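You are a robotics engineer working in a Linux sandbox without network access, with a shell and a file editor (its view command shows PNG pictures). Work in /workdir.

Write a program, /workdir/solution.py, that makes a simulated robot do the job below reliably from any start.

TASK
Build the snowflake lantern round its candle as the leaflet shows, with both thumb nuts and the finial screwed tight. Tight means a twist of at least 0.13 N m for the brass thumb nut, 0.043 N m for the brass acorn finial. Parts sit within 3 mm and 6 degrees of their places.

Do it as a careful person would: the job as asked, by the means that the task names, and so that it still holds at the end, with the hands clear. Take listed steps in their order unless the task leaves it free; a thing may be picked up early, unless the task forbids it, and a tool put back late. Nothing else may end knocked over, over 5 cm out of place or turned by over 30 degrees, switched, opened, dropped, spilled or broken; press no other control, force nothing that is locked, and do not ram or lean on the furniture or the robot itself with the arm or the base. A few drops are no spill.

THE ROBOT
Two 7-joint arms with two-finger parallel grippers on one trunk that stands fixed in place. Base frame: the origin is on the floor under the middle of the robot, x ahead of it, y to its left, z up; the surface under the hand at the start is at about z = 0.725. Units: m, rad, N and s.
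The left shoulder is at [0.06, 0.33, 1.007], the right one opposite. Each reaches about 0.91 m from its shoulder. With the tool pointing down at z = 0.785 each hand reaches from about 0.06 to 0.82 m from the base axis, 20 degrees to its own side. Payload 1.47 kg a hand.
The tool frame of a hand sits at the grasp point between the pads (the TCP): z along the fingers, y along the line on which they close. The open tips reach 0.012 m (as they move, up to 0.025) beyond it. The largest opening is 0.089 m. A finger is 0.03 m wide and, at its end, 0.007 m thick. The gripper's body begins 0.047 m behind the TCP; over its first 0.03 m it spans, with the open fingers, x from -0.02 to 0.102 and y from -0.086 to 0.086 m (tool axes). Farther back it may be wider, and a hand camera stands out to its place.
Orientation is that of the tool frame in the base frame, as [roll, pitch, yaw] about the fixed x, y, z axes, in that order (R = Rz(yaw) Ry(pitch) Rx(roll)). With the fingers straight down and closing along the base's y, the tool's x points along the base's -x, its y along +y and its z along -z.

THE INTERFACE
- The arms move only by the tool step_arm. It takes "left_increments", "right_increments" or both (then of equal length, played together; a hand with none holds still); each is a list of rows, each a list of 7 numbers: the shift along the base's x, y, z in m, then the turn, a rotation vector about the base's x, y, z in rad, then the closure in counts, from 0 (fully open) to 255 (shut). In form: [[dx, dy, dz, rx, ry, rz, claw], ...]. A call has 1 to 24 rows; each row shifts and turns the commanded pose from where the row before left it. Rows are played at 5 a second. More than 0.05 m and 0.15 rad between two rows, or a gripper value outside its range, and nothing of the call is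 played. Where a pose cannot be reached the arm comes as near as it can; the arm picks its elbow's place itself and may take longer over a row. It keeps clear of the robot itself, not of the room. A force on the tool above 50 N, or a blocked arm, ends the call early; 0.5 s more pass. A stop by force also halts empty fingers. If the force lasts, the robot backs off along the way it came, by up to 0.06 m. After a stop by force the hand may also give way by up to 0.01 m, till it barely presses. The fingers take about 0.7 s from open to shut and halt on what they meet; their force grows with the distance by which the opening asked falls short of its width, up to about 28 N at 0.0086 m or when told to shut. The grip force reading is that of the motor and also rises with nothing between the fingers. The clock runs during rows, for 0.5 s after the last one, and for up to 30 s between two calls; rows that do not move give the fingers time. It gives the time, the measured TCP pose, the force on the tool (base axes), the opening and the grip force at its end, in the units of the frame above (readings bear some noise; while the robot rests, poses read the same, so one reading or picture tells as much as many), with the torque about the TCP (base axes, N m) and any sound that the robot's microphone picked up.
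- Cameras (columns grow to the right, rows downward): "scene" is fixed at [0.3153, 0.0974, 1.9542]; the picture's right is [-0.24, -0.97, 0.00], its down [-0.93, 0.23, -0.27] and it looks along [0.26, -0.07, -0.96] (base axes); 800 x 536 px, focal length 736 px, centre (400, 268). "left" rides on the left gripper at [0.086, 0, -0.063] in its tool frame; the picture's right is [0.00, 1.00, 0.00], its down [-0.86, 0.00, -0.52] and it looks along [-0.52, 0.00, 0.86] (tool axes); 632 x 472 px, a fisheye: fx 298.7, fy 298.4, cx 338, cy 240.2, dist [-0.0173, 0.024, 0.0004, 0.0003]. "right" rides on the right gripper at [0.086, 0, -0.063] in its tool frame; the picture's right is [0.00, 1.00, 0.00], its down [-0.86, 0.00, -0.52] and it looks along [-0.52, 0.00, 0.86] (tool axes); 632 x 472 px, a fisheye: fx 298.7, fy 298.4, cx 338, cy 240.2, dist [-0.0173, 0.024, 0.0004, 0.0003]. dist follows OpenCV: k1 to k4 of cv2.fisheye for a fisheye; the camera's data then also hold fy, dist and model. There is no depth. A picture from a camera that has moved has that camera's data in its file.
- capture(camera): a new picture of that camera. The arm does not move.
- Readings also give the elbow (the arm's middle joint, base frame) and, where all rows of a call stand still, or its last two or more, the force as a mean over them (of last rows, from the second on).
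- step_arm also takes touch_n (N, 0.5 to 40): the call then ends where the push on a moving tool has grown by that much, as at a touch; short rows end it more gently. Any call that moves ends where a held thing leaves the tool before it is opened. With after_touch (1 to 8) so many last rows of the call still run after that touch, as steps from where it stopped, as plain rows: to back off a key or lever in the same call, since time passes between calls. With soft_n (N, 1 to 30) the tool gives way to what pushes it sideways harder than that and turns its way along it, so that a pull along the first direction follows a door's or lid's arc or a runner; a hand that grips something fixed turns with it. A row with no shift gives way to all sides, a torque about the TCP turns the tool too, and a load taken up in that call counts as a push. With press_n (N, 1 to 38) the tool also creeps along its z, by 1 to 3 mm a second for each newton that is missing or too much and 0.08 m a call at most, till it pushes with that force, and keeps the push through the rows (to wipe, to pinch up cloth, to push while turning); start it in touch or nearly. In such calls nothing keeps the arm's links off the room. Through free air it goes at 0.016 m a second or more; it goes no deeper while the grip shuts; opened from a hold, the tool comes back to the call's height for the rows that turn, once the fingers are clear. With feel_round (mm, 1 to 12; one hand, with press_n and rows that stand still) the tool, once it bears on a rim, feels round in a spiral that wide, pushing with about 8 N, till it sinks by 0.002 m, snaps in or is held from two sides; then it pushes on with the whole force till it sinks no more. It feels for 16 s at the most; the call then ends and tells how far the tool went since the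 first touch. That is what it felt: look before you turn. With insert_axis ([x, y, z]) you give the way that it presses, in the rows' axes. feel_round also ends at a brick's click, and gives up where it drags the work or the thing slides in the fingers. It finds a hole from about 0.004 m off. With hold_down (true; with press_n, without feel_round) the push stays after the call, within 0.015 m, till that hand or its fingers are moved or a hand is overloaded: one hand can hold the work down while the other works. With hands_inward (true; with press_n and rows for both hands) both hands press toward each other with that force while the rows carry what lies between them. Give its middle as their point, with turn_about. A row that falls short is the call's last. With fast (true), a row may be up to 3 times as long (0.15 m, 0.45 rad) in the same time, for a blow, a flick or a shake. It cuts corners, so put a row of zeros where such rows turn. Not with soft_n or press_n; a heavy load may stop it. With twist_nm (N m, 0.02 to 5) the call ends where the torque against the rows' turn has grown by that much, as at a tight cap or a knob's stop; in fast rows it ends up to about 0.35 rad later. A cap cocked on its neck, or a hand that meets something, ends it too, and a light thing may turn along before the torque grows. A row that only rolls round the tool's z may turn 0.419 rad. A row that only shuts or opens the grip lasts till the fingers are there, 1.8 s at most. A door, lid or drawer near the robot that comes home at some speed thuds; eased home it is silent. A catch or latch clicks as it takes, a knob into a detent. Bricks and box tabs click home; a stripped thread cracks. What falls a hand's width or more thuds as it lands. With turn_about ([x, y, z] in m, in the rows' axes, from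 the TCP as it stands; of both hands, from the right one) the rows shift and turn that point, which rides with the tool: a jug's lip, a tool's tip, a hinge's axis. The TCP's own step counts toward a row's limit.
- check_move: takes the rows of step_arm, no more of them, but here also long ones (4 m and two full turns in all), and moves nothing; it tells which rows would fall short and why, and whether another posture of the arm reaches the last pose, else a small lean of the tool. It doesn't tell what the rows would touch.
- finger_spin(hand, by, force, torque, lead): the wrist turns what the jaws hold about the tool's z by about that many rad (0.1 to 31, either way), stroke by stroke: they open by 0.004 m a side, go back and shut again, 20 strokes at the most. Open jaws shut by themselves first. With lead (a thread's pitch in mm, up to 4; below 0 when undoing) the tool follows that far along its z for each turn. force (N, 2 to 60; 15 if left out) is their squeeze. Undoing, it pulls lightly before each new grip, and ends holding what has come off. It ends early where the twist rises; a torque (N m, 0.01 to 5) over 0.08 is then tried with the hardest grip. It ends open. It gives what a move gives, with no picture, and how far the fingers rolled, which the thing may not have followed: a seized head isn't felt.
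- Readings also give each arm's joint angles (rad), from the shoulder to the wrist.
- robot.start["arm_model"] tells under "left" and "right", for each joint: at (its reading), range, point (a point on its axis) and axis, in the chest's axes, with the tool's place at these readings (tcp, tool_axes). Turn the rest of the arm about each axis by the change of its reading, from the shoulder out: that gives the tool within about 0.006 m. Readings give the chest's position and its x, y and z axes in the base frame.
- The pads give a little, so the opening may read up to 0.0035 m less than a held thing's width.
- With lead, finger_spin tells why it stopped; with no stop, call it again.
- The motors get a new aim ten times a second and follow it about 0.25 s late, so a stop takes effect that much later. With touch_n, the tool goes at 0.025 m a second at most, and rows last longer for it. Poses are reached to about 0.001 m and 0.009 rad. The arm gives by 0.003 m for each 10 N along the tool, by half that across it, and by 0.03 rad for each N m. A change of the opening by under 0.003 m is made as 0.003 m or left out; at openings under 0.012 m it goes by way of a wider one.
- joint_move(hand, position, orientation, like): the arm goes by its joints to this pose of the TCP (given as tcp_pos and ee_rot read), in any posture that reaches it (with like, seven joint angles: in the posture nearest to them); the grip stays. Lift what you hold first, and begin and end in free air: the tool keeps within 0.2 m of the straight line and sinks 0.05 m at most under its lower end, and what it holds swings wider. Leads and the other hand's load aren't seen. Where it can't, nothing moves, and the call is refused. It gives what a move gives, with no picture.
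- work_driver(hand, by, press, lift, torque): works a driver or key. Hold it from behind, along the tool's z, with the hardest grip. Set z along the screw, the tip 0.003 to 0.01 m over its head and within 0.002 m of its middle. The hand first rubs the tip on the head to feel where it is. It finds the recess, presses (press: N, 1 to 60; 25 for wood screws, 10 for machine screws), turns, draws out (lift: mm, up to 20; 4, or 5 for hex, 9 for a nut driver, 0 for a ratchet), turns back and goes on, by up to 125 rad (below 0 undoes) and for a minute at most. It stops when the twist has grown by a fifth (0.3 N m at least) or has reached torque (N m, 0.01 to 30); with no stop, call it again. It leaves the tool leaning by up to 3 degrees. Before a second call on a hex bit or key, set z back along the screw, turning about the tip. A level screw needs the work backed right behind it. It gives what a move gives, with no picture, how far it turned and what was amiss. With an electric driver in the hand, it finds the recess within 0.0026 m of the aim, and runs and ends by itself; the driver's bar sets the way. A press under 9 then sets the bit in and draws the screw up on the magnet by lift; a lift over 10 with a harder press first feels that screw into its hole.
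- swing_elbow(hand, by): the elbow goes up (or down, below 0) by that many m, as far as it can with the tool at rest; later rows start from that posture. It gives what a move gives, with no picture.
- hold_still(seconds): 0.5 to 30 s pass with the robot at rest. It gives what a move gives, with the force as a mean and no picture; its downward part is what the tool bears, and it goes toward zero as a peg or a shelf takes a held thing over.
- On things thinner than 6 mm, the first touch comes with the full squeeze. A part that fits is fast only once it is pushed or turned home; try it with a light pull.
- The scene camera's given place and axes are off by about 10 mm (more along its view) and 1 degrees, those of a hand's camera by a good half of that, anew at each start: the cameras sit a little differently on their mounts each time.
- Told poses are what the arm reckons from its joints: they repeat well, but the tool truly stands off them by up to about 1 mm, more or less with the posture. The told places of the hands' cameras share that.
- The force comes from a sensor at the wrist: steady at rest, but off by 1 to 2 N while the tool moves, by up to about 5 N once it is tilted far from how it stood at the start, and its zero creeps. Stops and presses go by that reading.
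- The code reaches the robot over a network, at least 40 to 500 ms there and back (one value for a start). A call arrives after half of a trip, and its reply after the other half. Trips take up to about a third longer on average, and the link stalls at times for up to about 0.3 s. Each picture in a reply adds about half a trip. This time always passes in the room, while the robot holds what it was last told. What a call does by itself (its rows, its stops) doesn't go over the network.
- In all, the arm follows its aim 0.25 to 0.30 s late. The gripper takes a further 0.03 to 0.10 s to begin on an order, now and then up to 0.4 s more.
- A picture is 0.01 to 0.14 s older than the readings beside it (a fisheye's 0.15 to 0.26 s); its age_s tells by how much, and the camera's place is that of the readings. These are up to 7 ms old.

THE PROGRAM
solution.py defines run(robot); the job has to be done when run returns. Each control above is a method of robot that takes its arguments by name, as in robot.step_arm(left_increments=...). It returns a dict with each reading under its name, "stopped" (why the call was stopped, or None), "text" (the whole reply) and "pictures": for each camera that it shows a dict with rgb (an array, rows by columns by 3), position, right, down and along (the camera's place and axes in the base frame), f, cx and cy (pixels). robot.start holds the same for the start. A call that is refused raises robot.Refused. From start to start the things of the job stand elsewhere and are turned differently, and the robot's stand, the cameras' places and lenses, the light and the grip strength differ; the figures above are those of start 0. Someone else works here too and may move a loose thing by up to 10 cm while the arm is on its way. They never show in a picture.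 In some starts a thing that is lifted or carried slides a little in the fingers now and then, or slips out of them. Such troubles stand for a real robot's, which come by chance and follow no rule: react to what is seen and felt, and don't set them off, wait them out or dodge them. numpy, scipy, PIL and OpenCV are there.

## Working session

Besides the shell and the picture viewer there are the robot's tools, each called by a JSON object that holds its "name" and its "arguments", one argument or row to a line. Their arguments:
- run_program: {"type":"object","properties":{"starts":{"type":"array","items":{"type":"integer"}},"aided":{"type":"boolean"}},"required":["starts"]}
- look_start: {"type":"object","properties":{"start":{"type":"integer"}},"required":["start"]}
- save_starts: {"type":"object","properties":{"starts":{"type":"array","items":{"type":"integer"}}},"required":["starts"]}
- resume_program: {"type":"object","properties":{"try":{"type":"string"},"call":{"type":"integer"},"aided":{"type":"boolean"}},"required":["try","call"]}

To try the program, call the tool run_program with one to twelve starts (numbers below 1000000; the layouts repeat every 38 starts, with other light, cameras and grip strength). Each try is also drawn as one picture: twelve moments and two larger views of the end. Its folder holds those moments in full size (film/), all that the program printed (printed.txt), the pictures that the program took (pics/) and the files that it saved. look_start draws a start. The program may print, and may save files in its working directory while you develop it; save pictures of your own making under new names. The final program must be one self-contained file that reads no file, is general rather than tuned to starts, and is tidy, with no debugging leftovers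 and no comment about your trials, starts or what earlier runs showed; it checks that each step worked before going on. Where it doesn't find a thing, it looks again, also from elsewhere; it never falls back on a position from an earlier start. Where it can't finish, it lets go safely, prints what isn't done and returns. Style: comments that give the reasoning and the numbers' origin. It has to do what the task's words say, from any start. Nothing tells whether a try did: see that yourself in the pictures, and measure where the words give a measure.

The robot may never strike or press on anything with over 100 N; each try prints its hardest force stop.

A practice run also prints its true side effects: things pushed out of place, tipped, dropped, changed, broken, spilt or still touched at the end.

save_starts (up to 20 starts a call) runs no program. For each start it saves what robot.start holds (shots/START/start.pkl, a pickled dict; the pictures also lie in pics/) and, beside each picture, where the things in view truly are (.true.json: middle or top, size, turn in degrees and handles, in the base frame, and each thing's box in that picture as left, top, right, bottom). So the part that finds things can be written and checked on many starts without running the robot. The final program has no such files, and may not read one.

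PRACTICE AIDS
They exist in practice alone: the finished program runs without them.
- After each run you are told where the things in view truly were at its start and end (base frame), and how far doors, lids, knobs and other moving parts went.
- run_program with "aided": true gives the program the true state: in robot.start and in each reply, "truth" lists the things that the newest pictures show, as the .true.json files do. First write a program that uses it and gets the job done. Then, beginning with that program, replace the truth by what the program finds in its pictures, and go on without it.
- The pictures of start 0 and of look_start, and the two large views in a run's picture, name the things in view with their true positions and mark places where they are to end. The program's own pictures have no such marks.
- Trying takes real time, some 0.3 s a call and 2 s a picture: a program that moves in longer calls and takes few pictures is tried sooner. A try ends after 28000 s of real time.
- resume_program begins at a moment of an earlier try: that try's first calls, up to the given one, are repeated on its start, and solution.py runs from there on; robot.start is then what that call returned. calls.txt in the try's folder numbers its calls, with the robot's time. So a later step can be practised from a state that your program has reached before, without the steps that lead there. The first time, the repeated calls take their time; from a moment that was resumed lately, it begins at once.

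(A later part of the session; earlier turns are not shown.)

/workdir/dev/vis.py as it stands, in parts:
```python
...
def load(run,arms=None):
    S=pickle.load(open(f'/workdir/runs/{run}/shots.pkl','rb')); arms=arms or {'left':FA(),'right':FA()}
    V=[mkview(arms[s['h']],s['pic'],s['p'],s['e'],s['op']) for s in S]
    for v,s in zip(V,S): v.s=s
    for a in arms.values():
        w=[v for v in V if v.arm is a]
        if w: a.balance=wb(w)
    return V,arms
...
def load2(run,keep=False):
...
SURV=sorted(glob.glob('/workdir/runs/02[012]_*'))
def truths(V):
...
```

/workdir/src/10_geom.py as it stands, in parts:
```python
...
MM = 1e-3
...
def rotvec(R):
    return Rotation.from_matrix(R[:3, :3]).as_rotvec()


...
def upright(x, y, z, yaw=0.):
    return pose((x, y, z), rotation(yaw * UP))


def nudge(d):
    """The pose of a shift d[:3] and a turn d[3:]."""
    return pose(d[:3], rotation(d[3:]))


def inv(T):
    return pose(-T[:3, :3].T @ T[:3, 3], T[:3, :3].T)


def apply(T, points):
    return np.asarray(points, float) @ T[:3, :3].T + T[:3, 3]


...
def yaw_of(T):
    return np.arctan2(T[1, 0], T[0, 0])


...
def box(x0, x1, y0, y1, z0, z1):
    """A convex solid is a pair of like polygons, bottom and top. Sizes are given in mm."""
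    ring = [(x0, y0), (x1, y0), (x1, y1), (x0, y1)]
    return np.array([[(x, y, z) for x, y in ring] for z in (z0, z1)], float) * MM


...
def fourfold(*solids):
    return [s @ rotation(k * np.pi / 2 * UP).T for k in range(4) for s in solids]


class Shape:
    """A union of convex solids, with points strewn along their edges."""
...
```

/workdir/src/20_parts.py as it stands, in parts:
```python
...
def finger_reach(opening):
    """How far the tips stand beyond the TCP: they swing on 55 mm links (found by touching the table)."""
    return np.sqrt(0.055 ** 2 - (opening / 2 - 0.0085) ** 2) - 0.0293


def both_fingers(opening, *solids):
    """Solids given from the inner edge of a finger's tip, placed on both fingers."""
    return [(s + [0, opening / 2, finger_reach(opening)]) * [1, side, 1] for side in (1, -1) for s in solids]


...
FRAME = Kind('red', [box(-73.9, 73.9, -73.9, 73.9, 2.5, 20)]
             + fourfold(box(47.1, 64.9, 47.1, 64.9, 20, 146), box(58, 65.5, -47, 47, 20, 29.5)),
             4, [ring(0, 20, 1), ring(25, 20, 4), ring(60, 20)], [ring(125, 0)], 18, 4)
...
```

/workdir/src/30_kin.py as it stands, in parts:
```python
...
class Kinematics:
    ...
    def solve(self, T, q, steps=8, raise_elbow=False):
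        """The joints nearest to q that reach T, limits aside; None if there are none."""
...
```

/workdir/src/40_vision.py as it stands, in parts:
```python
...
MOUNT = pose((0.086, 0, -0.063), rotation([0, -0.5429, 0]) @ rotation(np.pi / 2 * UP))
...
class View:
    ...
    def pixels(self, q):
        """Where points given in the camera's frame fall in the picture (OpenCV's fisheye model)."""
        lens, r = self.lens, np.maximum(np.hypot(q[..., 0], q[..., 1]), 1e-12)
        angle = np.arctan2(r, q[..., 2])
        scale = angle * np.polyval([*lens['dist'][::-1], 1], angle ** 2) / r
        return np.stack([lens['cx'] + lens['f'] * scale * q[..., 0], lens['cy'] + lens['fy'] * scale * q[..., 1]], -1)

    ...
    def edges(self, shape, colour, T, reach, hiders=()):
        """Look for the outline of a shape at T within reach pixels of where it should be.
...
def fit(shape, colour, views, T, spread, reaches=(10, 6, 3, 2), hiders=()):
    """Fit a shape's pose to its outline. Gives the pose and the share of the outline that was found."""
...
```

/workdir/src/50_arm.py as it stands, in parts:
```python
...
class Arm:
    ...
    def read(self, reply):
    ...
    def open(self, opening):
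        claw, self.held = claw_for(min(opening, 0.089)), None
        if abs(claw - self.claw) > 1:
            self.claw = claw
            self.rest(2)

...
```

```bash
cd /workdir && cat src/30_kin.py src/40_vision.py
```

```text
# ---------------------------------------------------------------- kinematics

DOWN = np.diag([-1., 1., -1.])   # fingers down, closing along y, the camera on the near (-x) side
MAX_SHIFT, MAX_TURN = 0.04, 0.14   # per row, a little under the interface's limits
LIMB = 0.06


def tool(p, yaw=0., lean=(0, 0, 0)):
    """Fingers down, the camera looking along yaw; the whole is then leaned by a level rotation vector."""
    return pose(p, rotation(lean) @ rotation(yaw * UP) @ DOWN)


def lean_toward(direction, angle):
    """The lean that swings the finger tips toward a level direction."""
    return np.cross(unit(direction * [1, 1, 0]), UP) * angle


def yaw_and_lean(T):
    lean = lean_toward(T[:3, 2], np.arccos(np.clip(-T[2, 2], -1, 1)))
    return yaw_of(rotation(-lean) @ T[:3, :3] @ DOWN), lean


def between(A, B, laps=0, shift=MAX_SHIFT, turn=MAX_TURN):
    """Poses from A (left out) to B; laps adds whole turns of yaw, to go the long way round."""
    (yaw0, lean0), (yaw1, lean1) = yaw_and_lean(A), yaw_and_lean(B)
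    spin, way = wrap(yaw1 - yaw0) + 2 * np.pi * laps, B[:3, 3] - A[:3, 3]
    n = int(max(1, np.ceil(np.linalg.norm(way) / shift),
                np.ceil((abs(spin) + np.linalg.norm(lean1 - lean0)) / turn)))
    return [tool(A[:3, 3] + t * way, yaw0 + t * spin, lean0 + t * (lean1 - lean0)) for t in np.arange(1, n + 1) / n]


class Kinematics:
    def __init__(self, model, chest):
        self.at, self.range = np.array(model['at']), np.array(model['range'])
        self.points, self.axes = np.array(model['point']) + chest, unit(np.array(model['axis']))
        u, _, vt = np.linalg.svd(np.array(model['tool_axes']).T)
        self.tcp = pose(np.array(model['tcp']) + chest, u @ vt)
        self.shoulder = self.points[0]
        self.skew = np.cross(np.eye(3)[None], self.axes[:, None])

    def forward(self, q):
        """The tool's pose and the joints' points and axes."""
        d = (q - self.at)[:, None, None]
        turns = np.eye(3) + np.sin(d) * self.skew + (1 - np.cos(d)) * self.skew @ self.skew
        R, p, points, axes = np.eye(3), np.zeros(3), np.empty((7, 3)), np.empty((7, 3))
        for i in range(7):
            points[i], axes[i] = R @ self.points[i] + p, R @ self.axes[i]
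            R = R @ turns[i]
            p = points[i] - R @ self.points[i]
        return pose(p, R) @ self.tcp, points, axes

    def solve(self, T, q, steps=8, raise_elbow=False):
        """The joints nearest to q that reach T, limits aside; None if there are none."""
        q = np.array(q, float)
        for _ in range(steps):
            now, points, axes = self.forward(q)
            error = np.r_[T[:3, 3] - now[:3, 3], .3 * rotvec(T[:3, :3] @ now[:3, :3].T)]
            if np.linalg.norm(error) < .3 * MM:
                return q
            J = np.c_[np.cross(axes, now[:3, 3] - points), .3 * axes].T
            if raise_elbow:   # with the third joint at zero the elbow stands straight up
                J[:, 2] = 0
            step = J.T @ np.linalg.solve(J @ J.T + 1e-5 * np.eye(6), error)
            q += step / max(1, abs(step).max() / .4)
        return None

    def slack(self, q):
        """How far the joints are from their ends, in rad. Past 2.75 the elbow folds the hand into the arm."""
        return min((q - self.range[:, 0]).min(), (self.range[:, 1] - q).min(), 2.75 - q[3])

    def stretch(self, q):
        points = self.forward(q)[1]
        return np.linalg.norm(points[5] - points[1])

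    def posture(self, T):
        """The elbow-up joints that reach T, or None."""
        side, out = np.sign(self.axes[0, 2]), T[:3, 3] - 0.247 * T[:3, 2] - self.shoulder
        if np.linalg.norm(out) > 0.74:   # upper arm, forearm and wrist offset add up to 0.725 m
            return None
        azimuth = np.arctan2(out[1], out[0])
        seed = [side * azimuth, .5, 0, 1.6, 0, 1.1, -side * (np.pi + yaw_and_lean(T)[0] - azimuth)]
        q = self.solve(T, seed, 20, raise_elbow=True)
        return None if q is None else np.r_[q[:6], wrap(q[6])]

    def comfortable(self, T):
        """Whether T is reached with 12 mm of arm length and 0.3 rad of every joint to spare."""
        q = self.posture(T)
        return q is not None and self.slack(q) > .3 and self.stretch(q) < 0.637

    def follow(self, q, poses):
        """The joints along a path, or None; like the robot, it takes the least joint motion."""
        trail = []
        for T in poses:
            q = self.solve(T, q)
            if q is None or self.slack(q) < .03:
                return None
            trail.append(q)
        return trail

    def limbs(self, q):
        """The middles of balls of LIMB radius that cover the forearm and the wrist."""
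        T, points, _ = self.forward(q)
        return np.r_[np.linspace(points[3], points[5], 6), [apply(T, -0.245 * UP)]]


# ---------------------------------------------------------------- vision

# The camera on its nominal mount, in the tool frame: it looks 31.1 degrees toward the fingers.
MOUNT = pose((0.086, 0, -0.063), rotation([0, -0.5429, 0]) @ rotation(np.pi / 2 * UP))

# How strongly a white-balanced colour is of a kind, as a share of its brightness, and the share that
# counts as the full colour. The table gives 0 in all of them, in light and in shade.
COLOURS = {
    'red': (lambda r, g, b: r - 2 * g + b, 0.14),
    'green': (lambda r, g, b: g - np.maximum(r, b - 4), 0.06),
    'wood': (lambda r, g, b: np.minimum(r, g) - b, 0.09),
    'brass': (lambda r, g, b: np.minimum(r, g) - b, 0.09),
    'cream': (lambda r, g, b: np.minimum(r, g) - b, 0.045),
}


class View:
    """A picture of a hand's camera, with the tool's pose and opening at that moment."""

    def __init__(self, picture, arm):
        self.lens, self.arm = {k: picture[k] for k in ('f', 'fy', 'cx', 'cy', 'dist')}, arm
        self.tool, self.opening = arm.at.copy(), round(arm.opening, 4)
        self.raw = np.asarray(picture['rgb'], np.uint8)
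        self.size = np.array(self.raw.shape[1::-1])
        self.maps = {}

    @property
    def camera(self):
        return self.tool @ self.arm.mount

    @property
    def rgb(self):
        return self.raw * self.arm.balance

    def pixels(self, q):
        """Where points given in the camera's frame fall in the picture (OpenCV's fisheye model)."""
        lens, r = self.lens, np.maximum(np.hypot(q[..., 0], q[..., 1]), 1e-12)
        angle = np.arctan2(r, q[..., 2])
        scale = angle * np.polyval([*lens['dist'][::-1], 1], angle ** 2) / r
        return np.stack([lens['cx'] + lens['f'] * scale * q[..., 0], lens['cy'] + lens['fy'] * scale * q[..., 1]], -1)

    def project(self, points):
        return self.pixels(apply(inv(self.camera), points))

    def inside(self, uv, margin=4):
        """In the picture, within the lens's circle of 330 px, and above the gripper's body at its foot."""
        centred = np.hypot(uv[..., 0] - self.lens['cx'], uv[..., 1] - self.lens['cy']) < 330 - margin
        return centred & (uv > margin).all(-1) & (uv < self.size - [margin, 50]).all(-1)

    def shows(self, points):
        """Whether points lie in the picture with no finger before them."""
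        return self.inside(self.project(points)) & (
            hand_cover(self.opening).depth(self.arm.mount[:3, 3], apply(inv(self.tool), points)) > 1)

    def map(self, kind):
        """The picture as linear light, or as the strength (0 to 1) of a colour."""
        if kind not in self.maps:
            rgb = self.rgb.astype(np.float32)
            if kind == 'light':
                self.maps[kind] = (rgb / 255) ** 2.2
                return self.maps[kind]
            rgb = cv2.GaussianBlur(rgb, (0, 0), .7)
            if kind == 'black':
                value = (110 - rgb.max(2)) / 60
            else:
                share, full = COLOURS[kind]
                value = share(*rgb.transpose(2, 0, 1)) / (rgb.sum(2) + 40) / full
                if kind == 'cream':   # wood and brass are twice as yellow
                    value = np.minimum(value, 4 - 1.5 * value)
                if kind == 'brass':   # a flat brass face may mirror a lamp and burn out
                    value = np.maximum(value, (cv2.GaussianBlur(self.raw[..., 0], (0, 0), .7) - 240.) / 10)
            self.maps[kind] = np.clip(value, 0, 1).astype(np.float32)
        return self.maps[kind]

    def sample(self, kind, uv):
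        grid = uv.reshape(len(uv), -1, 2).astype(np.float32)
        values = cv2.remap(self.map(kind), grid, None, cv2.INTER_LINEAR, borderMode=cv2.BORDER_REPLICATE)
        return values.reshape(uv.shape[:-1] + values.shape[2:])

    def edges(self, shape, colour, T, reach, hiders=()):
        """Look for the outline of a shape at T within reach pixels of where it should be.
        Gives the model's points, the pixels found, the normals there, and how many were looked for."""
        seen = inv(self.camera) @ T
        i, out = shape.outline(inv(seen)[:3, 3])
        points = shape.points[i]
        world = apply(T, points)
        keep = self.inside(self.project(world)) if colour == 'black' else self.shows(world)
        for other, where in hiders:
            keep &= other.depth(apply(inv(where), self.camera[:3, 3]), apply(inv(where), world)) > 1
        i, out, points = i[keep], out[keep], points[keep]
        if not len(i):
            return points, np.zeros((0, 2)), np.zeros((0, 2)), 0
        uv = self.pixels(apply(seen, points))
        along = unit(self.pixels(apply(seen, points + 1e-4 * shape.along[i])) - uv)
        normal = along[:, ::-1] * [-1, 1]
        normal *= np.sign((normal * (self.pixels(apply(seen, points + 1e-4 * out)) - uv)).sum(1))[:, None]

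        def profile(kind, middle, steps):
            return self.sample(kind, middle[:, None, None] + steps[:, None, None] * normal[:, None, None]
                               + np.arange(-1, 2)[:, None] * along[:, None, None]).mean(2)

        # First the step in colour, the nearer the better ...
        steps = np.arange(-reach - 2.5, reach + 2.6, .5)
        strength = profile(colour, uv, steps)
        drop = strength[:, :-10] - strength[:, 10:]
        best = np.argmax(np.minimum(drop, .7) + strength[:, 3:-7] - strength[:, 7:-3]
                         - .2 * abs(steps[5:-5]) / reach, axis=1)
        found = drop[np.arange(len(i)), best] > .35
        uv = uv + steps[5:-5][best, None] * normal
        # ... then, since blur mixes light linearly, the place where half of each side's light is there.
        steps = np.arange(-2.5, 2.6, .5)
        for _ in range(2):
            light = profile('light', uv, steps)
            contrast = light[:, 0] - light[:, -1]
            share = ((light - light[:, -1:]) * contrast[:, None]).sum(2) / ((contrast ** 2).sum(1)[:, None] + 1e-9)
            share = np.clip(share, 0, 1)
            uv = uv + (.25 * (share[:, 1:] + share[:, :-1]).sum(1) - 2.5)[:, None] * normal
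        return points[found], uv[found], normal[found], len(i)


def settle(residuals, x, spread, scale):
    """Robust least squares. spread is how far each unknown may be off zero, scale the size of an outlier."""
    free = np.flatnonzero(spread)
    for _ in range(4):
        r = residuals(x)
        J = np.array([(residuals(x + 1e-5 * np.eye(len(x))[k]) - r) / 1e-5 for k in free]).T
        # Neighbouring edge points err alike, so each counts as 1 px although it scatters by 0.2 px.
        w = 1 / (1 + (r / scale) ** 2) ** 1.5
        x = x.copy()
        x[free] -= np.linalg.solve(J.T @ (w[:, None] * J) + np.diag(spread[free] ** -2.),
                                   J.T @ (w * r) + x[free] / spread[free] ** 2)
    return x


def fit(shape, colour, views, T, spread, reaches=(10, 6, 3, 2), hiders=()):
    """Fit a shape's pose to its outline. Gives the pose and the share of the outline that was found."""
    x, spread = np.zeros(6), np.array(spread, float)
    for reach in reaches:
        found = [view.edges(shape, colour, T @ nudge(x), reach, hiders) for view in views]
        if sum(len(f[0]) for f in found) < 8:
            return T, 0.
        cameras = [inv(view.camera) @ T for view in views]

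        def residuals(x):
            return np.concatenate([((view.pixels(apply(camera @ nudge(x), points)) - uv) * normal).sum(1)
                                   for view, camera, (points, uv, normal, _) in zip(views, cameras, found)])

        x = settle(residuals, x, spread, max(.6, reach / 2.5))
    return T @ nudge(x), (abs(residuals(x)) < 1.2).sum() / sum(f[3] for f in found)


def white_balance(views):
    """The gains that make the table grey; it fills most of the pictures' middle."""
    rgb = np.concatenate([view.raw[60:300:4, 150:520:4].reshape(-1, 3) for view in views]).astype(float)
    pale = rgb[(rgb.min(1) > 70) & (rgb.max(1) < 245) & (rgb.max(1) < 1.35 * rgb.min(1))]
    return np.median(pale.mean(1, keepdims=True) / pale, axis=0) if len(pale) else np.ones(3)


def calibrate(arm, views, frame=None):
    """Find how the camera sits on its mount (some 5 mm and 5 mrad off) from the outline of the fingers.
    The lantern's frame, seen from several sides, pins the camera's tilt down; its pose is returned."""
    spread = np.array([6 * MM] * 3 + [.007] * 3 + [0.02, 0.02, 0, 0, 0, .1]) * np.repeat([1, frame is not None], 6)
    x = np.r_[(inv(MOUNT) @ arm.mount)[:3, 3], rotvec(inv(MOUNT) @ arm.mount), np.zeros(6)]
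    for reach in (32, 20, 12, 6, 3, 2) if frame is None else (5, 3, 2, 2):
        found = []
        for view in views:
            points, uv, normal, _ = view.edges(finger_tips(view.opening), 'black', view.tool, reach)
            tip = points[:, 2] > finger_reach(view.opening) - 0.031   # farther back the links join the outline
            found.append((view, False, points[tip], uv[tip], normal[tip]))
            if frame is not None:
                found.append((view, True, *view.edges(FRAME.shape, 'red', frame @ nudge(x[6:]), reach)[:3]))

        def residuals(x):
            seen = inv(MOUNT @ nudge(x[:6]))
            return np.concatenate([
                ((view.pixels(apply(seen @ inv(view.tool) @ frame @ nudge(x[6:]) if on_table else seen, points)) - uv)
                 * normal).sum(1) for view, on_table, points, uv, normal in found])

        x = settle(residuals, x, spread, max(.5, reach / 2.5))
        arm.mount = MOUNT @ nudge(x[:6])
    return None if frame is None else frame @ nudge(x[6:])
```

```bash
cd /workdir && cat src/50_arm.py src/60_plan.py dev/hook.py dev/survey.py dev/build.py
```

```text
# ---------------------------------------------------------------- one arm

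class Setback(Exception):
    """Something did not go as planned; the step may be tried again."""


def claw_for(opening):
    """The closure that gives an opening, from readings of the empty gripper."""
    return float(np.interp(opening / MM, [0, 8.1, 18.7, 25.5, 32.8, 36.9, 54.1, 88.9],
                           [255, 230, 200, 180, 160, 150, 100, 0]))


class Arm:
    def __init__(self, robot, side):
        self.robot, self.side = robot, side
        self.kin = Kinematics(robot.start['arm_model'][side], np.array(robot.start['chest position']))
        self.mount, self.balance = MOUNT, np.ones(3)
        self.held, self.grasp = None, None   # the thing in the fingers and its pose in the tool's frame
        self.read(robot.start)
        self.claw = claw_for(self.opening)

    def read(self, reply):
        position, angles, self.joints, self.force, self.torque = (
            np.array(reply[f'{self.side}_{key}'])
            for key in ('tcp_pos', 'ee_rot', 'joint angles', 'ft_force', 'wrist_torque'))
        self.at = pose(position, Rotation.from_euler('xyz', angles).as_matrix())
        self.opening, self.stopped = reply[f'{self.side}_opening'], reply['stopped']
        if self.held:
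            self.held.T = self.at @ self.grasp

    def rows(self, poses):
        return [[*map(float, b[:3, 3] - a[:3, 3]), *map(float, rotvec(b[:3, :3] @ a[:3, :3].T)), self.claw]
                for a, b in zip([self.at] + poses, poses)]

    def step(self, rows, **options):
        self.read(self.robot.step_arm(**{self.side + '_increments': rows}, **options))

    def rest(self, rows=3, **options):
        self.step([[0.] * 6 + [self.claw]] * rows, **options)

    def play(self, poses, **options):
        """Go through the poses. True if the arm got there, False if a stop that was asked for ended it."""
        rows, ends = self.rows(poses + poses[-1:]), poses + poses[-1:]   # the last row lets the arm settle
        for first in range(0, len(rows), 24):
            self.step(rows[first:first + 24], **options)
            self.check_load()
            if self.stopped:
                if options:
                    return False
                raise Setback(f'the {self.side} arm was stopped: {self.stopped}')
            miss = inv(self.at) @ ends[min(first + 24, len(rows)) - 1]
            if np.linalg.norm(miss[:3, 3]) > 8 * MM or np.linalg.norm(rotvec(miss)) > .06:
                raise Setback(f'the {self.side} arm fell short of its path')
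        return True

    def move(self, T, step=MAX_SHIFT, **options):
        path = between(self.at, T, shift=step)
        if self.kin.follow(self.joints, path[::-4][::-1]) is None:
            raise Setback(f'a move is out of the reach of the {self.side} arm')
        return self.play(path, **options)

    def shift(self, d, step=MAX_SHIFT, **options):
        return self.move(shifted(self.at, d), step, **options)

    def lower(self, depth, step=1 * MM, force=3):
        """Go down till something is touched; True if it was. Less than 3 N is lost in the sensor's noise."""
        return not self.shift(-depth * UP, step, touch_n=force)

    def settle(self, T, point=(0, 0, 0)):
        """Go to T and take out what the arm misses it by, judged at a point of the tool's frame."""
        self.move(T, 10 * MM)
        for _ in range(4):
            error = apply(T, point) - apply(self.at, point)
            if np.linalg.norm(error[:2]) < .35 * MM:
                return
            self.shift(error * [1, 1, 0])

    def raise_elbow(self):
        """From move to move the elbow wanders to one side; the plans count on it standing up."""
        posture = self.kin.posture(self.at)
        if posture is not None:
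            sunk = self.kin.forward(posture)[1][3] - self.kin.forward(self.joints)[1][3]
            if np.linalg.norm(sunk) > 0.05:
                self.read(self.robot.swing_elbow(hand=self.side, by=max(0.02, 2 * float(sunk[2]))))

    def open(self, opening):
        claw, self.held = claw_for(min(opening, 0.089)), None
        if abs(claw - self.claw) > 1:
            self.claw = claw
            self.rest(2)

    def close(self):
        self.claw = 255.
        self.rest(1)
        self.rest(2)

    def hold(self, thing, T):
        self.held, self.grasp, thing.T = thing, inv(self.at) @ T, T

    def check_load(self):
        """The pads give by up to 3.5 mm; a pane is thinner than that, but reads its own width."""
        if self.held and self.opening < max(self.held.kind.width - 8 * MM, 1.5 * MM):
            name, self.held.lost, self.held = self.held.name, True, None
            raise Setback(f'the {name} slipped out of the fingers')

    def look(self):
        return View(self.robot.capture(camera=self.side)['pictures'][self.side], self)

    def reaches(self, poses):
        """The robot's own verdict on a path, which knows how the arms and the trunk keep apart."""
        every = int(np.ceil(len(poses) / 24))
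        verdict = self.robot.check_move(**{self.side + '_increments': self.rows(poses[::-every][::-1])})
        return not any('fall short' in key for key in verdict)


# ---------------------------------------------------------------- keeping clear

class Room:
    """The things on the table, and how to get about between them."""

    def __init__(self, robot):
        self.arms = self.left, self.right = Arm(robot, 'left'), Arm(robot, 'right')
        self.things = []

    def other(self, arm):
        return self.right if arm is self.left else self.left

    def gap(self, points, but=()):
        """From each point to the nearest thing; more than 0.1 m is of no interest."""
        gap = np.full(len(points), 0.1)
        for thing in self.things:
            near = np.linalg.norm(points - thing.middle, axis=1) < np.hypot(thing.kind.radius, thing.kind.height) + 0.08
            if thing not in but and near.any():
                gap[near] = np.minimum(gap[near], thing.distance(points[near]))
        return gap

    def clearance(self, arm, poses, joints, opening, but=(), load=None):
        """At each pose, how far the hand, its load (points in the tool's frame) and the arm are from any thing.
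        The table and the other arm give 0 where they are too near."""
        hand = hand_skin(round(opening, 3))
        points = np.array([apply(T, hand if load is None else np.r_[hand, load]) for T in poses])
        limbs = np.array([arm.kin.limbs(q) for q in joints])
        gap = np.minimum(self.gap(points.reshape(-1, 3), but).reshape(len(poses), -1).min(1),
                         self.gap(limbs.reshape(-1, 3)).reshape(len(poses), -1).min(1) - LIMB + 0.02)
        low = points[:, :len(hand), 2] < TABLE + np.where(hand[:, 2] > 0, .5, 10) * MM
        gap[low.any(1) | (limbs[..., 2].min(1) < TABLE + LIMB + 0.01)] = 0
        return gap

    def raised(self, arm, T, height):
        """T at a height, drawn toward the shoulder as far as the arm's length asks."""
        T = shifted(T, max(0, height - T[2, 3]) * UP)
        inward = unit((arm.kin.shoulder - T[:3, 3]) * [1, 1, 0])
        for _ in range(20):
            q = arm.kin.posture(T)
            if q is not None and arm.kin.stretch(q) < 0.641:
                break
            T = shifted(T, 0.01 * inward)
        return T

    def travel(self, arm, goal):
        """Go to a pose in free air: straight where it is near, else over the top of everything."""
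        arm.raise_elbow()
        load = apply(arm.grasp, arm.held.kind.skin) if arm.held else None
        hangs = 0.03 if load is None else max(0.03, arm.at[2, 3] - apply(arm.at, load)[:, 2].min())
        tops = [apply(t.T, t.kind.skin)[:, 2].max() for t in self.things if t is not arm.held]
        safe = max([TABLE + STUD_TOP] + tops) + 0.035 + hangs
        near = np.linalg.norm((goal[:3, 3] - arm.at[:3, 3])[:2]) < 0.12 or min(goal[2, 3], arm.at[2, 3]) > safe
        turn = wrap(yaw_and_lean(goal)[0] - yaw_and_lean(arm.at)[0])
        routes = []
        for height in [None] * int(near) + [safe, safe + 0.05, safe - 0.05, safe - 0.1, safe - 0.15]:
            a, b = (arm.at, goal) if height is None else (self.raised(arm, T, height) for T in (arm.at, goal))
            for laps in (0, -np.sign(turn), np.sign(turn)):
                path = [T for start, end, n in ((arm.at, a, 0), (a, b, laps), (b, goal, 0))
                        if n or abs(start - end).max() > 1e-4 for T in between(start, end, n)] or [goal]
                joints = arm.kin.follow(arm.joints, path)
                if joints is None:
                    continue
                gaps = self.clearance(arm, path, joints, arm.opening, [arm.held], load)
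                # Only near its ends need a path come close to anything.
                ends = np.min([[np.linalg.norm(T[:3, 3] - E[:3, 3]) for T in path] for E in (arm.at, goal)], 0)
                want = np.minimum(0.03, 0.004 + ends / 4)
                if (gaps >= want).all() and arm.reaches(path):
                    return arm.play(path)
                routes.append(((gaps / want).min(), path))
                break
        for share, path in sorted(routes, key=lambda route: -route[0]):
            if .3 < share < 1 and arm.reaches(path):
                return arm.play(path)
        raise Setback(f'no free way for the {arm.side} arm')

    def facing(self, arm, p, turn=.6):
        """Fingers down at p, the camera looking outward; turned right by this much, since the last joint has its
        ends just where the camera stands between the hand and the shoulder."""
        out = np.asarray(p) - arm.kin.shoulder
        return tool(p, np.arctan2(out[1], out[0]) - turn)

    def park(self, arm):
        """To the arm's own side, out of the other one's way."""
        home = self.facing(arm, (0.36, 0.55 * np.sign(arm.kin.shoulder[1]), 1.06), np.pi / 2)
        if np.linalg.norm(arm.at[:3, 3] - home[:3, 3]) > 0.01:
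            self.travel(arm, home)


import pickle
SH=[]; TAG=['']
def _look(self):
    r=self.robot.capture(camera=self.side); pic=r['pictures'][self.side]
    SH.append(dict(tag=TAG[0],h=self.side,pic={k:(cv2.imencode('.png',v)[1] if k=='rgb' else v) for k,v in pic.items()},at=self.at.copy(),op=self.opening,truth=r.get('truth'),mount=self.mount.copy(),balance=self.balance.copy()))
    with open('shots.pkl','ab') as f: pickle.dump(SH[-1],f)
    return View(pic,self)
Arm.look=_look
_re=Arm.raise_elbow
def re(self):
    q=self.joints; _re(self)
    pass
Arm.raise_elbow=re
def run(robot):
    room=Room(robot)
    for arm in sorted(room.arms,key=lambda a:abs(a.at[1,3])): room.park(arm)
    for arm in room.arms:
        s=np.sign(arm.kin.shoulder[1]); TAG[0]='survey'
        for (x,y,yaw),op in zip(((.5,.42,-1),(.56,.1,-1),(.56,0,1),(.56,.27,1)),(.089,.06,.089,.03)):
            arm.open(op); room.travel(arm,tool((x,s*y,1.08),s*yaw*np.pi/2)); arm.look()
        F=[t for sh in SH for t in sh['truth'] if 'frame' in t['name']][0]['centre']; TAG[0]='frame'
        for turn,op in ((.6,.02),(2.2,.089),(3.9,.05),(5.5,.089)):
            T=room.facing(arm,(F[0],F[1],.99),turn); T=shifted(T,.03*heading(yaw_and_lean(T)[0]))
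            arm.open(op); room.travel(arm,room.raised(arm,T,.99)); arm.look()
        room.park(arm)
import glob,sys
# build.py [extra files...] : concatenates src/*.py and the extras into solution.py
s=''.join(open(f).read().rstrip('\n')+'\n\n\n' for f in sorted(glob.glob('/workdir/src/*.py')))
s+=''.join(open(f).read() for f in sys.argv[1:])
open('/workdir/solution.py','w').write(s.rstrip('\n')+'\n')
```

```bash
cd /workdir && cat dev/vis.py dev/t9.py dev/ba3.py dev/mock0.py dev/tr.py; ls runs; ls runs/022_start41
```

```text
for f in ('10_geom','20_parts','30_kin','40_vision'): exec(open(f'/workdir/src/{f}.py').read())
import pickle,sys,time
from scipy.optimize import least_squares
class FA:
    def __init__(s): s.mount=MOUNT.copy(); s.balance=np.ones(3)
def mkview(arm,pic,p,e,op):
    arm.at=pose(p,Rotation.from_euler('xyz',e).as_matrix()); arm.opening=op; return View(pic,arm)
def wb(views):
    c=np.concatenate([v.raw[60:300:4,150:520:4].reshape(-1,3) for v in views]).astype(float)
    c=c[(c.min(1)>90)&(c.max(1)<245)&(c.max(1)/c.min(1).clip(1)<1.3)]; return np.median(c.mean(1,keepdims=True)/c,0)
def load(run,arms=None):
    S=pickle.load(open(f'/workdir/runs/{run}/shots.pkl','rb')); arms=arms or {'left':FA(),'right':FA()}
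    V=[mkview(arms[s['h']],s['pic'],s['p'],s['e'],s['op']) for s in S]
    for v,s in zip(V,S): v.s=s
    for a in arms.values():
        w=[v for v in V if v.arm is a]
        if w: a.balance=wb(w)
    return V,arms
def overlay(v,items,sc=2,all_edges=False,crop=None,gam=1):
    im=cv2.resize((255*(v.raw[...,::-1]/255.)**gam).astype('u1'),None,fx=sc,fy=sc,interpolation=cv2.INTER_CUBIC)
    for shape,T in items:
        eye=apply(inv(T),v.camera[:3,3])
        i=np.flatnonzero(shape.depth(eye,shape.points)>.998) if all_edges else shape.outline(eye)[0]
        for a,b in v.project(apply(T,shape.points[i])): cv2.circle(im,(int(round((a+.5)*sc-.5)),int(round((b+.5)*sc-.5))),1 if sc>2 else 0,(0,255,0),-1)
    if crop: im=im[int(crop[1]*sc):int(crop[3]*sc),int(crop[0]*sc):int(crop[2]*sc)]
    return im
def grid(ims,cols,name='a.jpg'):
    H=max(i.shape[0] for i in ims);W=max(i.shape[1] for i in ims)
    ims=[cv2.copyMakeBorder(i,0,H-i.shape[0],0,W-i.shape[1],0) for i in ims]
    while len(ims)%cols: ims.append(ims[0]*0)
    cv2.imwrite('/workdir/view/'+name,np.vstack([np.hstack(ims[i:i+cols]) for i in range(0,len(ims),cols)]),[1,90])
def rect(v,T,o,ex,ey,xr,yr,ppm=20,gr=2,gam=.6):
    xs=np.arange(xr[0],xr[1],1/ppm); ys=np.arange(yr[1],yr[0],-1/ppm); X,Y=np.meshgrid(xs,ys)
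    uv=v.project(apply(T,(np.array(o,float)+X[...,None]*ex+Y[...,None]*ey)*1e-3)).astype('f4')
    im=cv2.remap(v.raw[...,::-1].copy(),uv[...,0],uv[...,1],cv2.INTER_CUBIC); im=(255*(im/255.)**gam).astype('u1')
    for x in np.arange(np.ceil(xr[0]/gr)*gr,xr[1],gr):
        u=int(round((x-xr[0])*ppm)); cv2.putText(im,'%g'%x,(u-8,12),0,.35,(255,0,0),1)
        for y in np.arange(np.ceil(yr[0]/gr)*gr,yr[1],gr):
            w=int(round((yr[1]-y)*ppm)); cv2.circle(im,(u,w),1,(0,255,0),-1); cv2.putText(im,'%g'%y,(0,w+4),0,.35,(255,0,0),1)
    return im
X,Y,Z=np.eye(3)
from scipy.spatial import cKDTree
def geofit(f,G,sig,colour,views,T,spread,reaches=(14,8,5,3,2,2),spacing=.002,per_view=0.3):
    keys=list(G); G=dict(G); G0=dict(G); nk=len(keys); sig=np.array(sig,float); x=np.zeros(6); PV=[np.zeros(3) for v in views]
    for it,reach in enumerate(reaches):
        sh=Shape(f(G),spacing); dP=np.array([(Shape(f({**G,k:G[k]+.01}),counts=sh.counts).points-sh.points)/.01 for k in keys]); tree=cKDTree(sh.points)
        ms=[v.edges(sh,colour,shifted(T@nudge(x),pv),reach) for v,pv in zip(views,PV)]; ii=[tree.query(m[0])[1] for m in ms]
        g1=np.array([G[k]-G0[k] for k in keys])
        def res(z): return np.concatenate([((v.project(apply(shifted(T@nudge(z[nk:nk+6]),z[nk+6+3*j:][:3]),m[0]+np.tensordot(z[:nk]*1e3-g1,dP[:,i],1)))-m[1])*m[2]).sum(1) for j,(v,m,i) in enumerate(zip(views,ms,ii))])
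        z=settle(res,np.r_[g1*MM,x,np.concatenate(PV)],np.r_[sig*MM*(it>0),spread,np.full(3*len(views),per_view*MM)],max(.5,reach/2.5))
        G={k:G0[k]+z[j]*1e3 for j,k in enumerate(keys)}; x=z[nk:nk+6]; PV=list(z[nk+6:].reshape(-1,3))
    r=res(z); T=T@nudge(x); print(colour,{k:round(float(v),2) for k,v in G.items()},(T[:3,3]*1e3).round(1),round(np.degrees(yaw_of(T)),1),'med',np.median(abs(r)).round(2),len(r),sum(m[3] for m in ms),(np.array(PV)*1e3).round(1).tolist())
    return G,T,Shape(f(G),.001)
def load2(run,keep=False):
    if '/' not in run: run='/workdir/runs/'+run
    f=open(run+'/shots.pkl','rb'); V=[]; arms={'left':FA(),'right':FA()}
    while True:
        try: s=pickle.load(f)
        except EOFError: break
        s['pic']['rgb']=cv2.imdecode(s['pic']['rgb'],1); a=arms[s['h']]; a.side=s['h']; a.at=s['at']; a.opening=s['op']; v=View(s['pic'],a); v.s=s; V.append(v)
        if keep: a.mount=s['mount']; a.balance=s['balance']
    if not keep:
        for a in arms.values():
            w=[v for v in V if v.arm is a]
            if w: a.balance=wb(w)
    return V,arms
def small(v,sc=.5,t=None):
    im=cv2.resize(v.raw[...,::-1],None,fx=sc,fy=sc,interpolation=cv2.INTER_AREA); cv2.putText(im,t or '',(5,15),0,.5,(0,255,255),1); return im
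import glob
SURV=sorted(glob.glob('/workdir/runs/02[012]_*'))
def truths(V):
    T={}
    for v in V:
        for t in v.s['truth']: T[t['name'].split()[-1],tuple(np.round(t['centre'],2))]=t
    out=[]
    for (n,c),t in T.items():
        if not any(m==n and np.linalg.norm(np.subtract(u['centre'],t['centre']))<.01 for m,u in out): out.append((n,t))
    return out
exec(open('dev/vis.py').read())
np.set_printoptions(precision=1,suppress=True,linewidth=200)
def mv(a): D=inv(MOUNT)@a.mount; return np.r_[D[:3,3],rotvec(D)]*1e3
out={}
for r in SURV:
    V,arms=load2(r); t=[t for n,t in truths(V) if n=='frame'][0]; F=upright(*t['centre'][:2],.725,np.radians(t['yaw']))
    for h,a in arms.items():
        W=[v for v in V if v.arm is a]
        if not W: continue
        t0=time.time(); calibrate(a,W[:4]); m0=mv(a); 
        one=lambda: np.array([fit(FRAME.shape,'red',[v],F,[.02,.02,0,0,0,.1])[0][:2,3] for v in W[4:]])
        e0=one(); F1=calibrate(a,W,F); e1=one(); out[r,h]=a.mount
        print(r[-7:],h[0],m0,mv(a)-m0,'F',(F1[:2,3]-F[:2,3])*1e3,'scatter',np.linalg.norm(e0-F1[:2,3],axis=1).max().round(4)*1e3,np.linalg.norm(e1-F1[:2,3],axis=1)*1e3)
pickle.dump(out,open('dev/mounts.pkl','wb'))
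exec(open('dev/vis.py').read())
V5,arms=load('005_start27'); V7,_=load('007_start27',arms)
V5=[s for k,s in enumerate(V5) if k not in (9,10,18)]
arms['right'].mount=MOUNT@nudge(np.array([-4.66,3.26,2.41,9.52,9.88,5.91])*MM); arms['left'].mount=MOUNT@nudge(np.array([6.89,-2.44,-3.41,0.03,2.61,-0.16])*MM)
AR=[arms['right'],arms['left']]; FV=[V7[k] for k in (0,1,2,3,4,6,7,8,10,13,14,16,17,21,22,25,27,29)]+V5[:3]
for st in range(0,14):
    d=pickle.load(open(f'shots/{st}/start.pkl','rb'))
    for h in ('left','right'):
        a=FA(); v=mkview(a,d['pictures'][h],d[h+'_tcp_pos'],d[h+'_ee_rot'],d[h+'_opening']); v.s={'op':d[h+'_opening']}; a.balance=wb([v]); AR.append(a); FV.append(v)
G=dict(pw=14.5,pz=-.5,py=0,pt=2,fw=15,fz=0,fy=6.6,rw=9,ry=12,rz=-14,dx=0,  B=74,z0=2.5,hb=20,a=65,b=47,zt=146,r1=65,hr=29,dz=0)
def fing(g,op): return both_fingers(op,*[s+[g['dx']*MM,0,0] for s in (box(-g['pw'],g['pw'],g['py'],g['pt'],-37,g['pz']),box(-g['fw'],g['fw'],g['pt'],g['fy'],-38,g['fz']),box(-g['rw'],g['rw'],g['fy'],g['ry'],-38,g['rz']))])
def frm(g): return [box(-g['B'],g['B'],-g['B'],g['B'],g['z0'],g['hb'])]+fourfold(box(g['b'],g['a'],g['b'],g['a'],g['hb'],g['zt']),box(58,g['r1'],-47,47,g['hb'],g['hr']))
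keys=list(G)
def lin(f,spacing):
    sh=Shape(f(G),spacing); dP=np.array([(Shape(f({**G,k:G[k]+.01}),counts=sh.counts).points-sh.points)/.01 for k in keys]); return sh,dP
from scipy.spatial import cKDTree
TF=upright(.4615,.0007,.725,np.radians(-155.2))
sig=np.array([1,2,.3,.1,1,2,1,3,2,3,1, .3,3,.01,1,1,.01,1,3,.01])
for it,reach in enumerate([25,16,8,5,3,2,2,2]):
    obs=[]; cache={}
    for v in FV:
        op=round(v.s['op'],4)
        if op not in cache: cache[op]=lin(lambda g:fing(g,op),.0015)
        sh,dP=cache[op]; P,uv,n,_=v.edges(sh,'black',v.tool,reach); i=cKDTree(sh.points).query(P)[1]; k=P[:,2]>finger_reach(op)-.031
        obs.append((v,0,P[k],dP[:,i[k]],uv[k],n[k]))
    sh,dP=lin(frm,.004)
    for v in V5:
        P,uv,n,_=v.edges(sh,'red',TF,min(reach,6)); i=cKDTree(sh.points).query(P)[1]; obs.append((v,1,P,dP[:,i],uv,n))
    N=len(keys)+6+6*len(AR); H=np.zeros((N,N)); b=np.zeros(N); RS=[]
    for v,kind,P,dP,uv,n in obs:
        ai=len(keys)+6+6*AR.index(v.arm); idx=np.r_[np.arange(len(keys)+6),ai+np.arange(6)]
        def res(z):
            Q=P+np.tensordot(z[:len(keys)],dP,1); C=v.arm.mount@nudge(z[-6:]*MM)
            return ((v.pixels(apply(inv(C)@(inv(v.tool)@TF@nudge(z[-12:-6]*MM) if kind else np.eye(4)),Q))-uv)*n).sum(1)
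        z=np.zeros(len(idx)); r=res(z); J=np.array([(res(z+.01*e)-r)/.01 for e in np.eye(len(z))]).T; w=1/(1+(r/max(.4,reach/2.5))**2)**1.5*(.3 if kind else 1)
        H[np.ix_(idx,idx)]+=J.T@(w[:,None]*J); b[idx]+=J.T@(w*r); RS.append((np.median(abs(r)),np.median(r),len(r)))
    if it==0: G0=dict(G)
    s=sig*(1 if it>2 else .001); pri=np.r_[s**-2.,[1e-4,1e-4,1e4,1,1,1e-4],np.full(6*len(AR),1/10**2)]
    cur=np.r_[[G[k]-G0[k] for k in keys],np.zeros(6),np.concatenate([np.r_[(inv(MOUNT)@a.mount)[:3,3],rotvec(inv(MOUNT)@a.mount)]*1e3 for a in AR])]
    d=-np.linalg.solve(H+np.diag(pri),b+pri*cur)
    for k,e in zip(keys,d): G[k]+=e
    TF=TF@nudge(d[len(keys):len(keys)+6]*MM)
    for j,a in enumerate(AR): a.mount=a.mount@nudge(d[len(keys)+6+6*j:][:6]*MM)
print({k:round(float(v),2) for k,v in G.items()}); print(TF[:3,3],np.degrees(yaw_of(TF)))
print(' '.join('%.2f/%.2f'%r[:2] for r in RS))
M=np.array([np.r_[(inv(MOUNT)@a.mount)[:3,3],rotvec(inv(MOUNT)@a.mount)]*1e3 for a in AR]); print(M[:6].round(2),M.mean(0).round(1),M.std(0).round(1))
pickle.dump((G,{h:arms[h].mount for h in arms}),open('dev/ba3.pkl','wb'))
grid([overlay(V7[k],[(Shape(fing(G,V7[k].s['op']),.001),V7[k].tool)],4,False,c,.5) for k,c in ((27,(110,290,260,420)),(27,(410,290,560,420)),(29,(190,280,340,410)))],3)
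import sys,pickle,numpy as np,runpy,json,os
G=runpy.run_path('/workdir/solution.py'); globals().update({k:v for k,v in G.items() if not k.startswith('__')})
class Robot:
    class Refused(Exception): pass
    def __init__(s,n):
        s.start=d=pickle.load(open(f'/workdir/shots/{n}/start.pkl','rb')); s.r=dict(d); s.n=0
        s.K={h:Kinematics(d['arm_model'][h],np.array([0,0,1.007])) for h in ('left','right')}; s.truth=json.load(open(f'/workdir/shots/{n}/pics/000_scene.true.json'))['things']
    def T(s,h): return pose(s.r[h+'_tcp_pos'],Rotation.from_euler('xyz',s.r[h+'_ee_rot']).as_matrix())
    def set(s,h,T,q): s.r.update({h+'_tcp_pos':T[:3,3],h+'_ee_rot':Rotation.from_matrix(T[:3,:3]).as_euler('xyz'),h+'_joint angles':q})
    def step_arm(s,**kw):
        h='left' if 'left_increments' in kw else 'right'; s.n+=1; json.dumps(kw)
        for r in kw[h+'_increments']:
            assert np.linalg.norm(r[:3])<.05 and np.linalg.norm(r[3:6])<.15
            T=s.T(h); T=pose(T[:3,3]+r[:3],rotation(r[3:6])@T[:3,:3]); s.set(h,T,s.K[h].solve(T,s.r[h+'_joint angles'])); s.r[h+'_opening']=.089*(1-r[6]/255)
        return s.r
    def check_move(s,**kw): return {}
    def joint_move(s,hand,position,orientation,like): s.r[hand+'_joint angles']=like; return s.r
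    def capture(s,camera): return dict(s.r,truth=s.truth)
os.chdir('/tmp')
for n in map(int,sys.argv[1:]):
    r=Robot(n); run(r); print(n,'calls',r.n)
import json,pickle,numpy as np
for s in range(38):
    d=pickle.load(open(f'shots/{s}/start.pkl','rb'))
    T={}
    for c in ('scene','left','right'):
        for t in json.load(open(f'shots/{s}/pics/000_{c}.true.json'))['things']:
            T[(t['name'],tuple(t['centre']))]=t
    out=[]
    for (n,c),t in sorted(T.items()):
        out.append(f"{n.split()[-1]}({c[0]:.2f},{c[1]:.2f},{t['yaw']:.0f}{',t%d'%t['tilt'] if t['tilt']>3 else ''})")
    z=[t['foot_top_z'][0] for t in T.values() if 'frame' in t['name']]
    print(s,z,' '.join(out))
002_start1
004_start0
005_start27
006_start27
007_start27
008_start27
009_start27
010_start27
011_start27
012_start27
013_start27
014_start27
015_start27
016_start27
017_start27
018_start27
019_start0
019_start1
020_start0
021_start2
022_start41
022_start43
022_start47
022_start50
022_start51
022_start53
022_start56
022_start59
022_start64
022_start67
022_start72
022_start74
calls.txt
film
film.png
pics
printed.txt
shots.pkl
solution.py
```

View /workdir/start0/pics/000_scene.png

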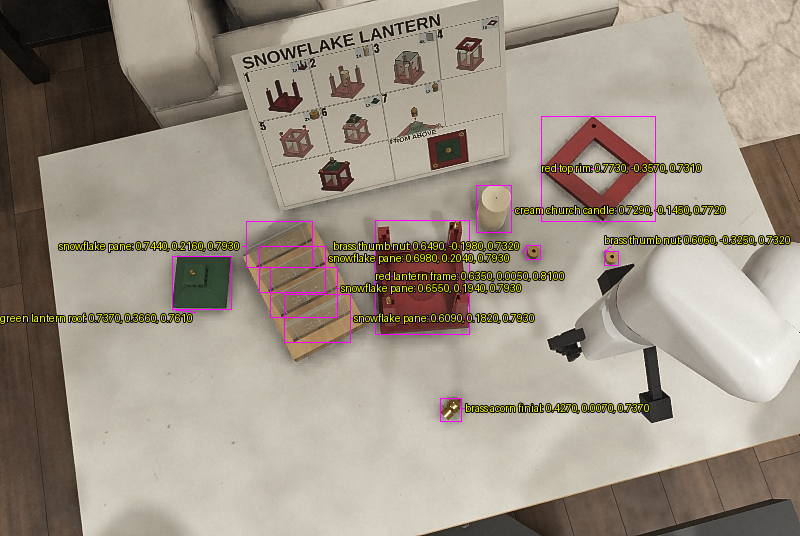

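```bash
cd /workdir && cat > dev/ba4.py <<'E'
exec(open('dev/vis.py').read())
from scipy.spatial import cKDTree
np.set_printoptions(precision=1,suppress=True,linewidth=200)
M0=pickle.load(open('dev/mounts.pkl','rb')); AR=[]; 
for r in SURV:
    V,arms=load2(r); t=[t for n,t in truths(V) if n=='frame'][0]; F=upright(*t['centre'][:2],.725,np.radians(t['yaw']))
    for h,a in arms.items():
        if (r,h) not in M0: continue
        a.mount=M0[r,h]; a.V=[v for v in V if v.arm is a]; a.F=fit(FRAME.shape,'red',a.V,F,[.02,.02,0,0,0,.1],(4,2))[0]; a.F0=F; a.key=(r,h); AR.append(a)
G=dict(pw=13.1,pz=-1.53,py=0,pt=1.73,fw=15.5,fz=-2.35,fy=7.23,rw=7.56,ry=14.1,rz=-11.7,dx=0,dp=0,L=55,o=8.5,  B=73.9,z0=2.5,hb=20,a=64.9,b=47.1,zt=146,r1=65.5,hr=29.5)
sig=np.array([1,2,.3,.5,1,2,1,3,2,3,1,1,5,3, .3,1,.01,1,1,.01,1,3]); G0=dict(G)
def fing(g,op):
    dz=np.sqrt((g['L']*MM)**2-(op/2-g['o']*MM)**2)-g['L']*MM+.055-.0293-finger_reach(op)
    return both_fingers(op,*[s+[g['dx']*MM,0,dz] for s in (box(-g['pw']+g['dp'],g['pw']+g['dp'],g['py'],g['pt'],-37,g['pz']),box(-g['fw'],g['fw'],g['pt'],g['fy'],-38,g['fz']),box(-g['rw'],g['rw'],g['fy'],g['ry'],-38,g['rz']))])
def frm(g): return [box(-g['B'],g['B'],-g['B'],g['B'],g['z0'],g['hb'])]+fourfold(box(g['b'],g['a'],g['b'],g['a'],g['hb'],g['zt']),box(58,g['r1'],-47,47,g['hb'],g['hr']))
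keys=list(G); K=len(keys)
def lin(f,spacing):
    sh=Shape(f(G),spacing); dP=np.array([(Shape(f({**G,k:G[k]+.01}),counts=sh.counts).points-sh.points)/.01 for k in keys]); return sh,dP
def mv(a): D=inv(MOUNT)@a.mount; return np.r_[D[:3,3],rotvec(D)]*1e3
for it,reach in enumerate([3,3,2,2,2]):
    cache={}; shF,dPF=lin(frm,.004); N=K+12*len(AR); H=np.zeros((N,N)); b=np.zeros(N); RS=[[],[]]
    for ai,a in enumerate(AR):
      for v in a.V:
        op=v.opening
        if op not in cache: cache[op]=lin(lambda g:fing(g,op),.0015)
        for kind in (0,1):
            sh,dP=(shF,dPF) if kind else cache[op]
            P,uv,n,_=v.edges(sh,'red' if kind else 'black',a.F if kind else v.tool,reach)
            if not kind: k=P[:,2]>finger_reach(op)-.031; P,uv,n=P[k],uv[k],n[k]
            if not len(P): continue
            dP=dP[:,cKDTree(sh.points).query(P)[1]]; idx=np.r_[np.arange(K),K+12*ai+np.arange(12)]
            def res(z):
                Q=P+np.tensordot(z[:K],dP,1); C=a.mount@nudge(z[-6:]*MM)
                return ((v.pixels(apply(inv(C)@(inv(v.tool)@a.F@nudge(z[-12:-6]*MM) if kind else np.eye(4)),Q))-uv)*n).sum(1)
            z=np.zeros(len(idx)); r=res(z); J=np.array([(res(z+.01*e)-r)/.01 for e in np.eye(len(z))]).T; w=1/(1+(r/max(.4,reach/2.5))**2)**1.5*(.3 if kind else 1)
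            H[np.ix_(idx,idx)]+=J.T@(w[:,None]*J); b[idx]+=J.T@(w*r); RS[kind].append(np.median(abs(r)))
    pri=np.r_[sig**-2.,np.tile([1e-4,1e-4,4,1,1,1e-4]+[1/64]*6,len(AR))]
    cur=np.r_[[G[k]-G0[k] for k in keys],np.concatenate([np.r_[0,0,(a.F[2,3]-.725)*1e3,rotvec(inv(upright(0,0,0,yaw_of(a.F)))@a.F)[:2]*1e3,0,mv(a)] for a in AR])]
    d=-np.linalg.solve(H+np.diag(pri),b+pri*cur)
    for k,e in zip(keys,d): G[k]+=e
    for j,a in enumerate(AR): a.F=a.F@nudge(d[K+12*j:][:6]*MM); a.mount=a.mount@nudge(d[K+12*j+6:][:6]*MM)
    print({k:round(float(v),2) for k,v in G.items()},np.median(RS[0]),np.median(RS[1]))
M=np.array([mv(a) for a in AR]); print(M.mean(0),M.std(0)); E=np.array([(a.F-a.F0)[:3,3]*1e3 for a in AR]); print(E.mean(0),E.std(0))
pickle.dump({a.key:a.mount for a in AR},open('dev/mounts2.pkl','wb'))
E
time python dev/ba4.py
```

```text
{'pw': 13.78, 'pz': -2.37, 'py': 0.01, 'pt': 1.45, 'fw': 15.98, 'fz': -3.39, 'fy': 7.05, 'rw': 8.05, 'ry': 13.96, 'rz': -12.54, 'dx': 0.08, 'dp': -0.45, 'L': 54.2, 'o': 9.31, 'B': 74.01, 'z0': 2.42, 'hb': 20.0, 'a': 64.98, 'b': 47.22, 'zt': 146.0, 'r1': 65.63, 'hr': 29.09} 0.3181110620499109 0.20340371131887647
{'pw': 13.9, 'pz': -2.5, 'py': 0.01, 'pt': 1.34, 'fw': 16.03, 'fz': -3.5, 'fy': 7.04, 'rw': 8.14, 'ry': 13.93, 'rz': -12.66, 'dx': 0.06, 'dp': -0.53, 'L': 54.11, 'o': 9.39, 'B': 74.03, 'z0': 2.37, 'hb': 20.0, 'a': 64.99, 'b': 47.23, 'zt': 146.0, 'r1': 65.33, 'hr': 29.22} 0.19307166337976878 0.19042062759397516
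{'pw': 13.9, 'pz': -2.52, 'py': 0.0, 'pt': 1.28, 'fw': 16.04, 'fz': -3.54, 'fy': 7.03, 'rw': 8.14, 'ry': 13.93, 'rz': -12.68, 'dx': 0.06, 'dp': -0.55, 'L': 54.1, 'o': 9.39, 'B': 74.03, 'z0': 2.32, 'hb': 20.0, 'a': 64.99, 'b': 47.23, 'zt': 146.0, 'r1': 65.28, 'hr': 29.21} 0.16230213642127939 0.1922177076340731
{'pw': 13.9, 'pz': -2.53, 'py': -0.0, 'pt': 1.23, 'fw': 16.05, 'fz': -3.55, 'fy': 7.02, 'rw': 8.14, 'ry': 13.93, 'rz': -12.68, 'dx': 0.06, 'dp': -0.55, 'L': 54.12, 'o': 9.39, 'B': 74.03, 'z0': 2.3, 'hb': 20.0, 'a': 65.0, 'b': 47.23, 'zt': 146.0, 'r1': 65.28, 'hr': 29.2} 0.16168159246456398 0.19159030914312983
{'pw': 13.9, 'pz': -2.53, 'py': -0.0, 'pt': 1.18, 'fw': 16.05, 'fz': -3.55, 'fy': 7.02, 'rw': 8.14, 'ry': 13.93, 'rz': -12.68, 'dx': 0.05, 'dp': -0.56, 'L': 54.15, 'o': 9.37, 'B': 74.03, 'z0': 2.29, 'hb': 20.0, 'a': 65.0, 'b': 47.23, 'zt': 146.0, 'r1': 65.28, 'hr': 29.2} 0.1614268422126881 0.1906025409697936
[ 1.1 -0.3  1.  -2.3  3.6  0.2] [3.6 2.9 5.9 4.6 6.8 6.1]
[-0.1  0.1  0. ] [0.4 0.5 0.3]
real	0m39.121s
user	0m35.967s
sys	0m1.530s
```

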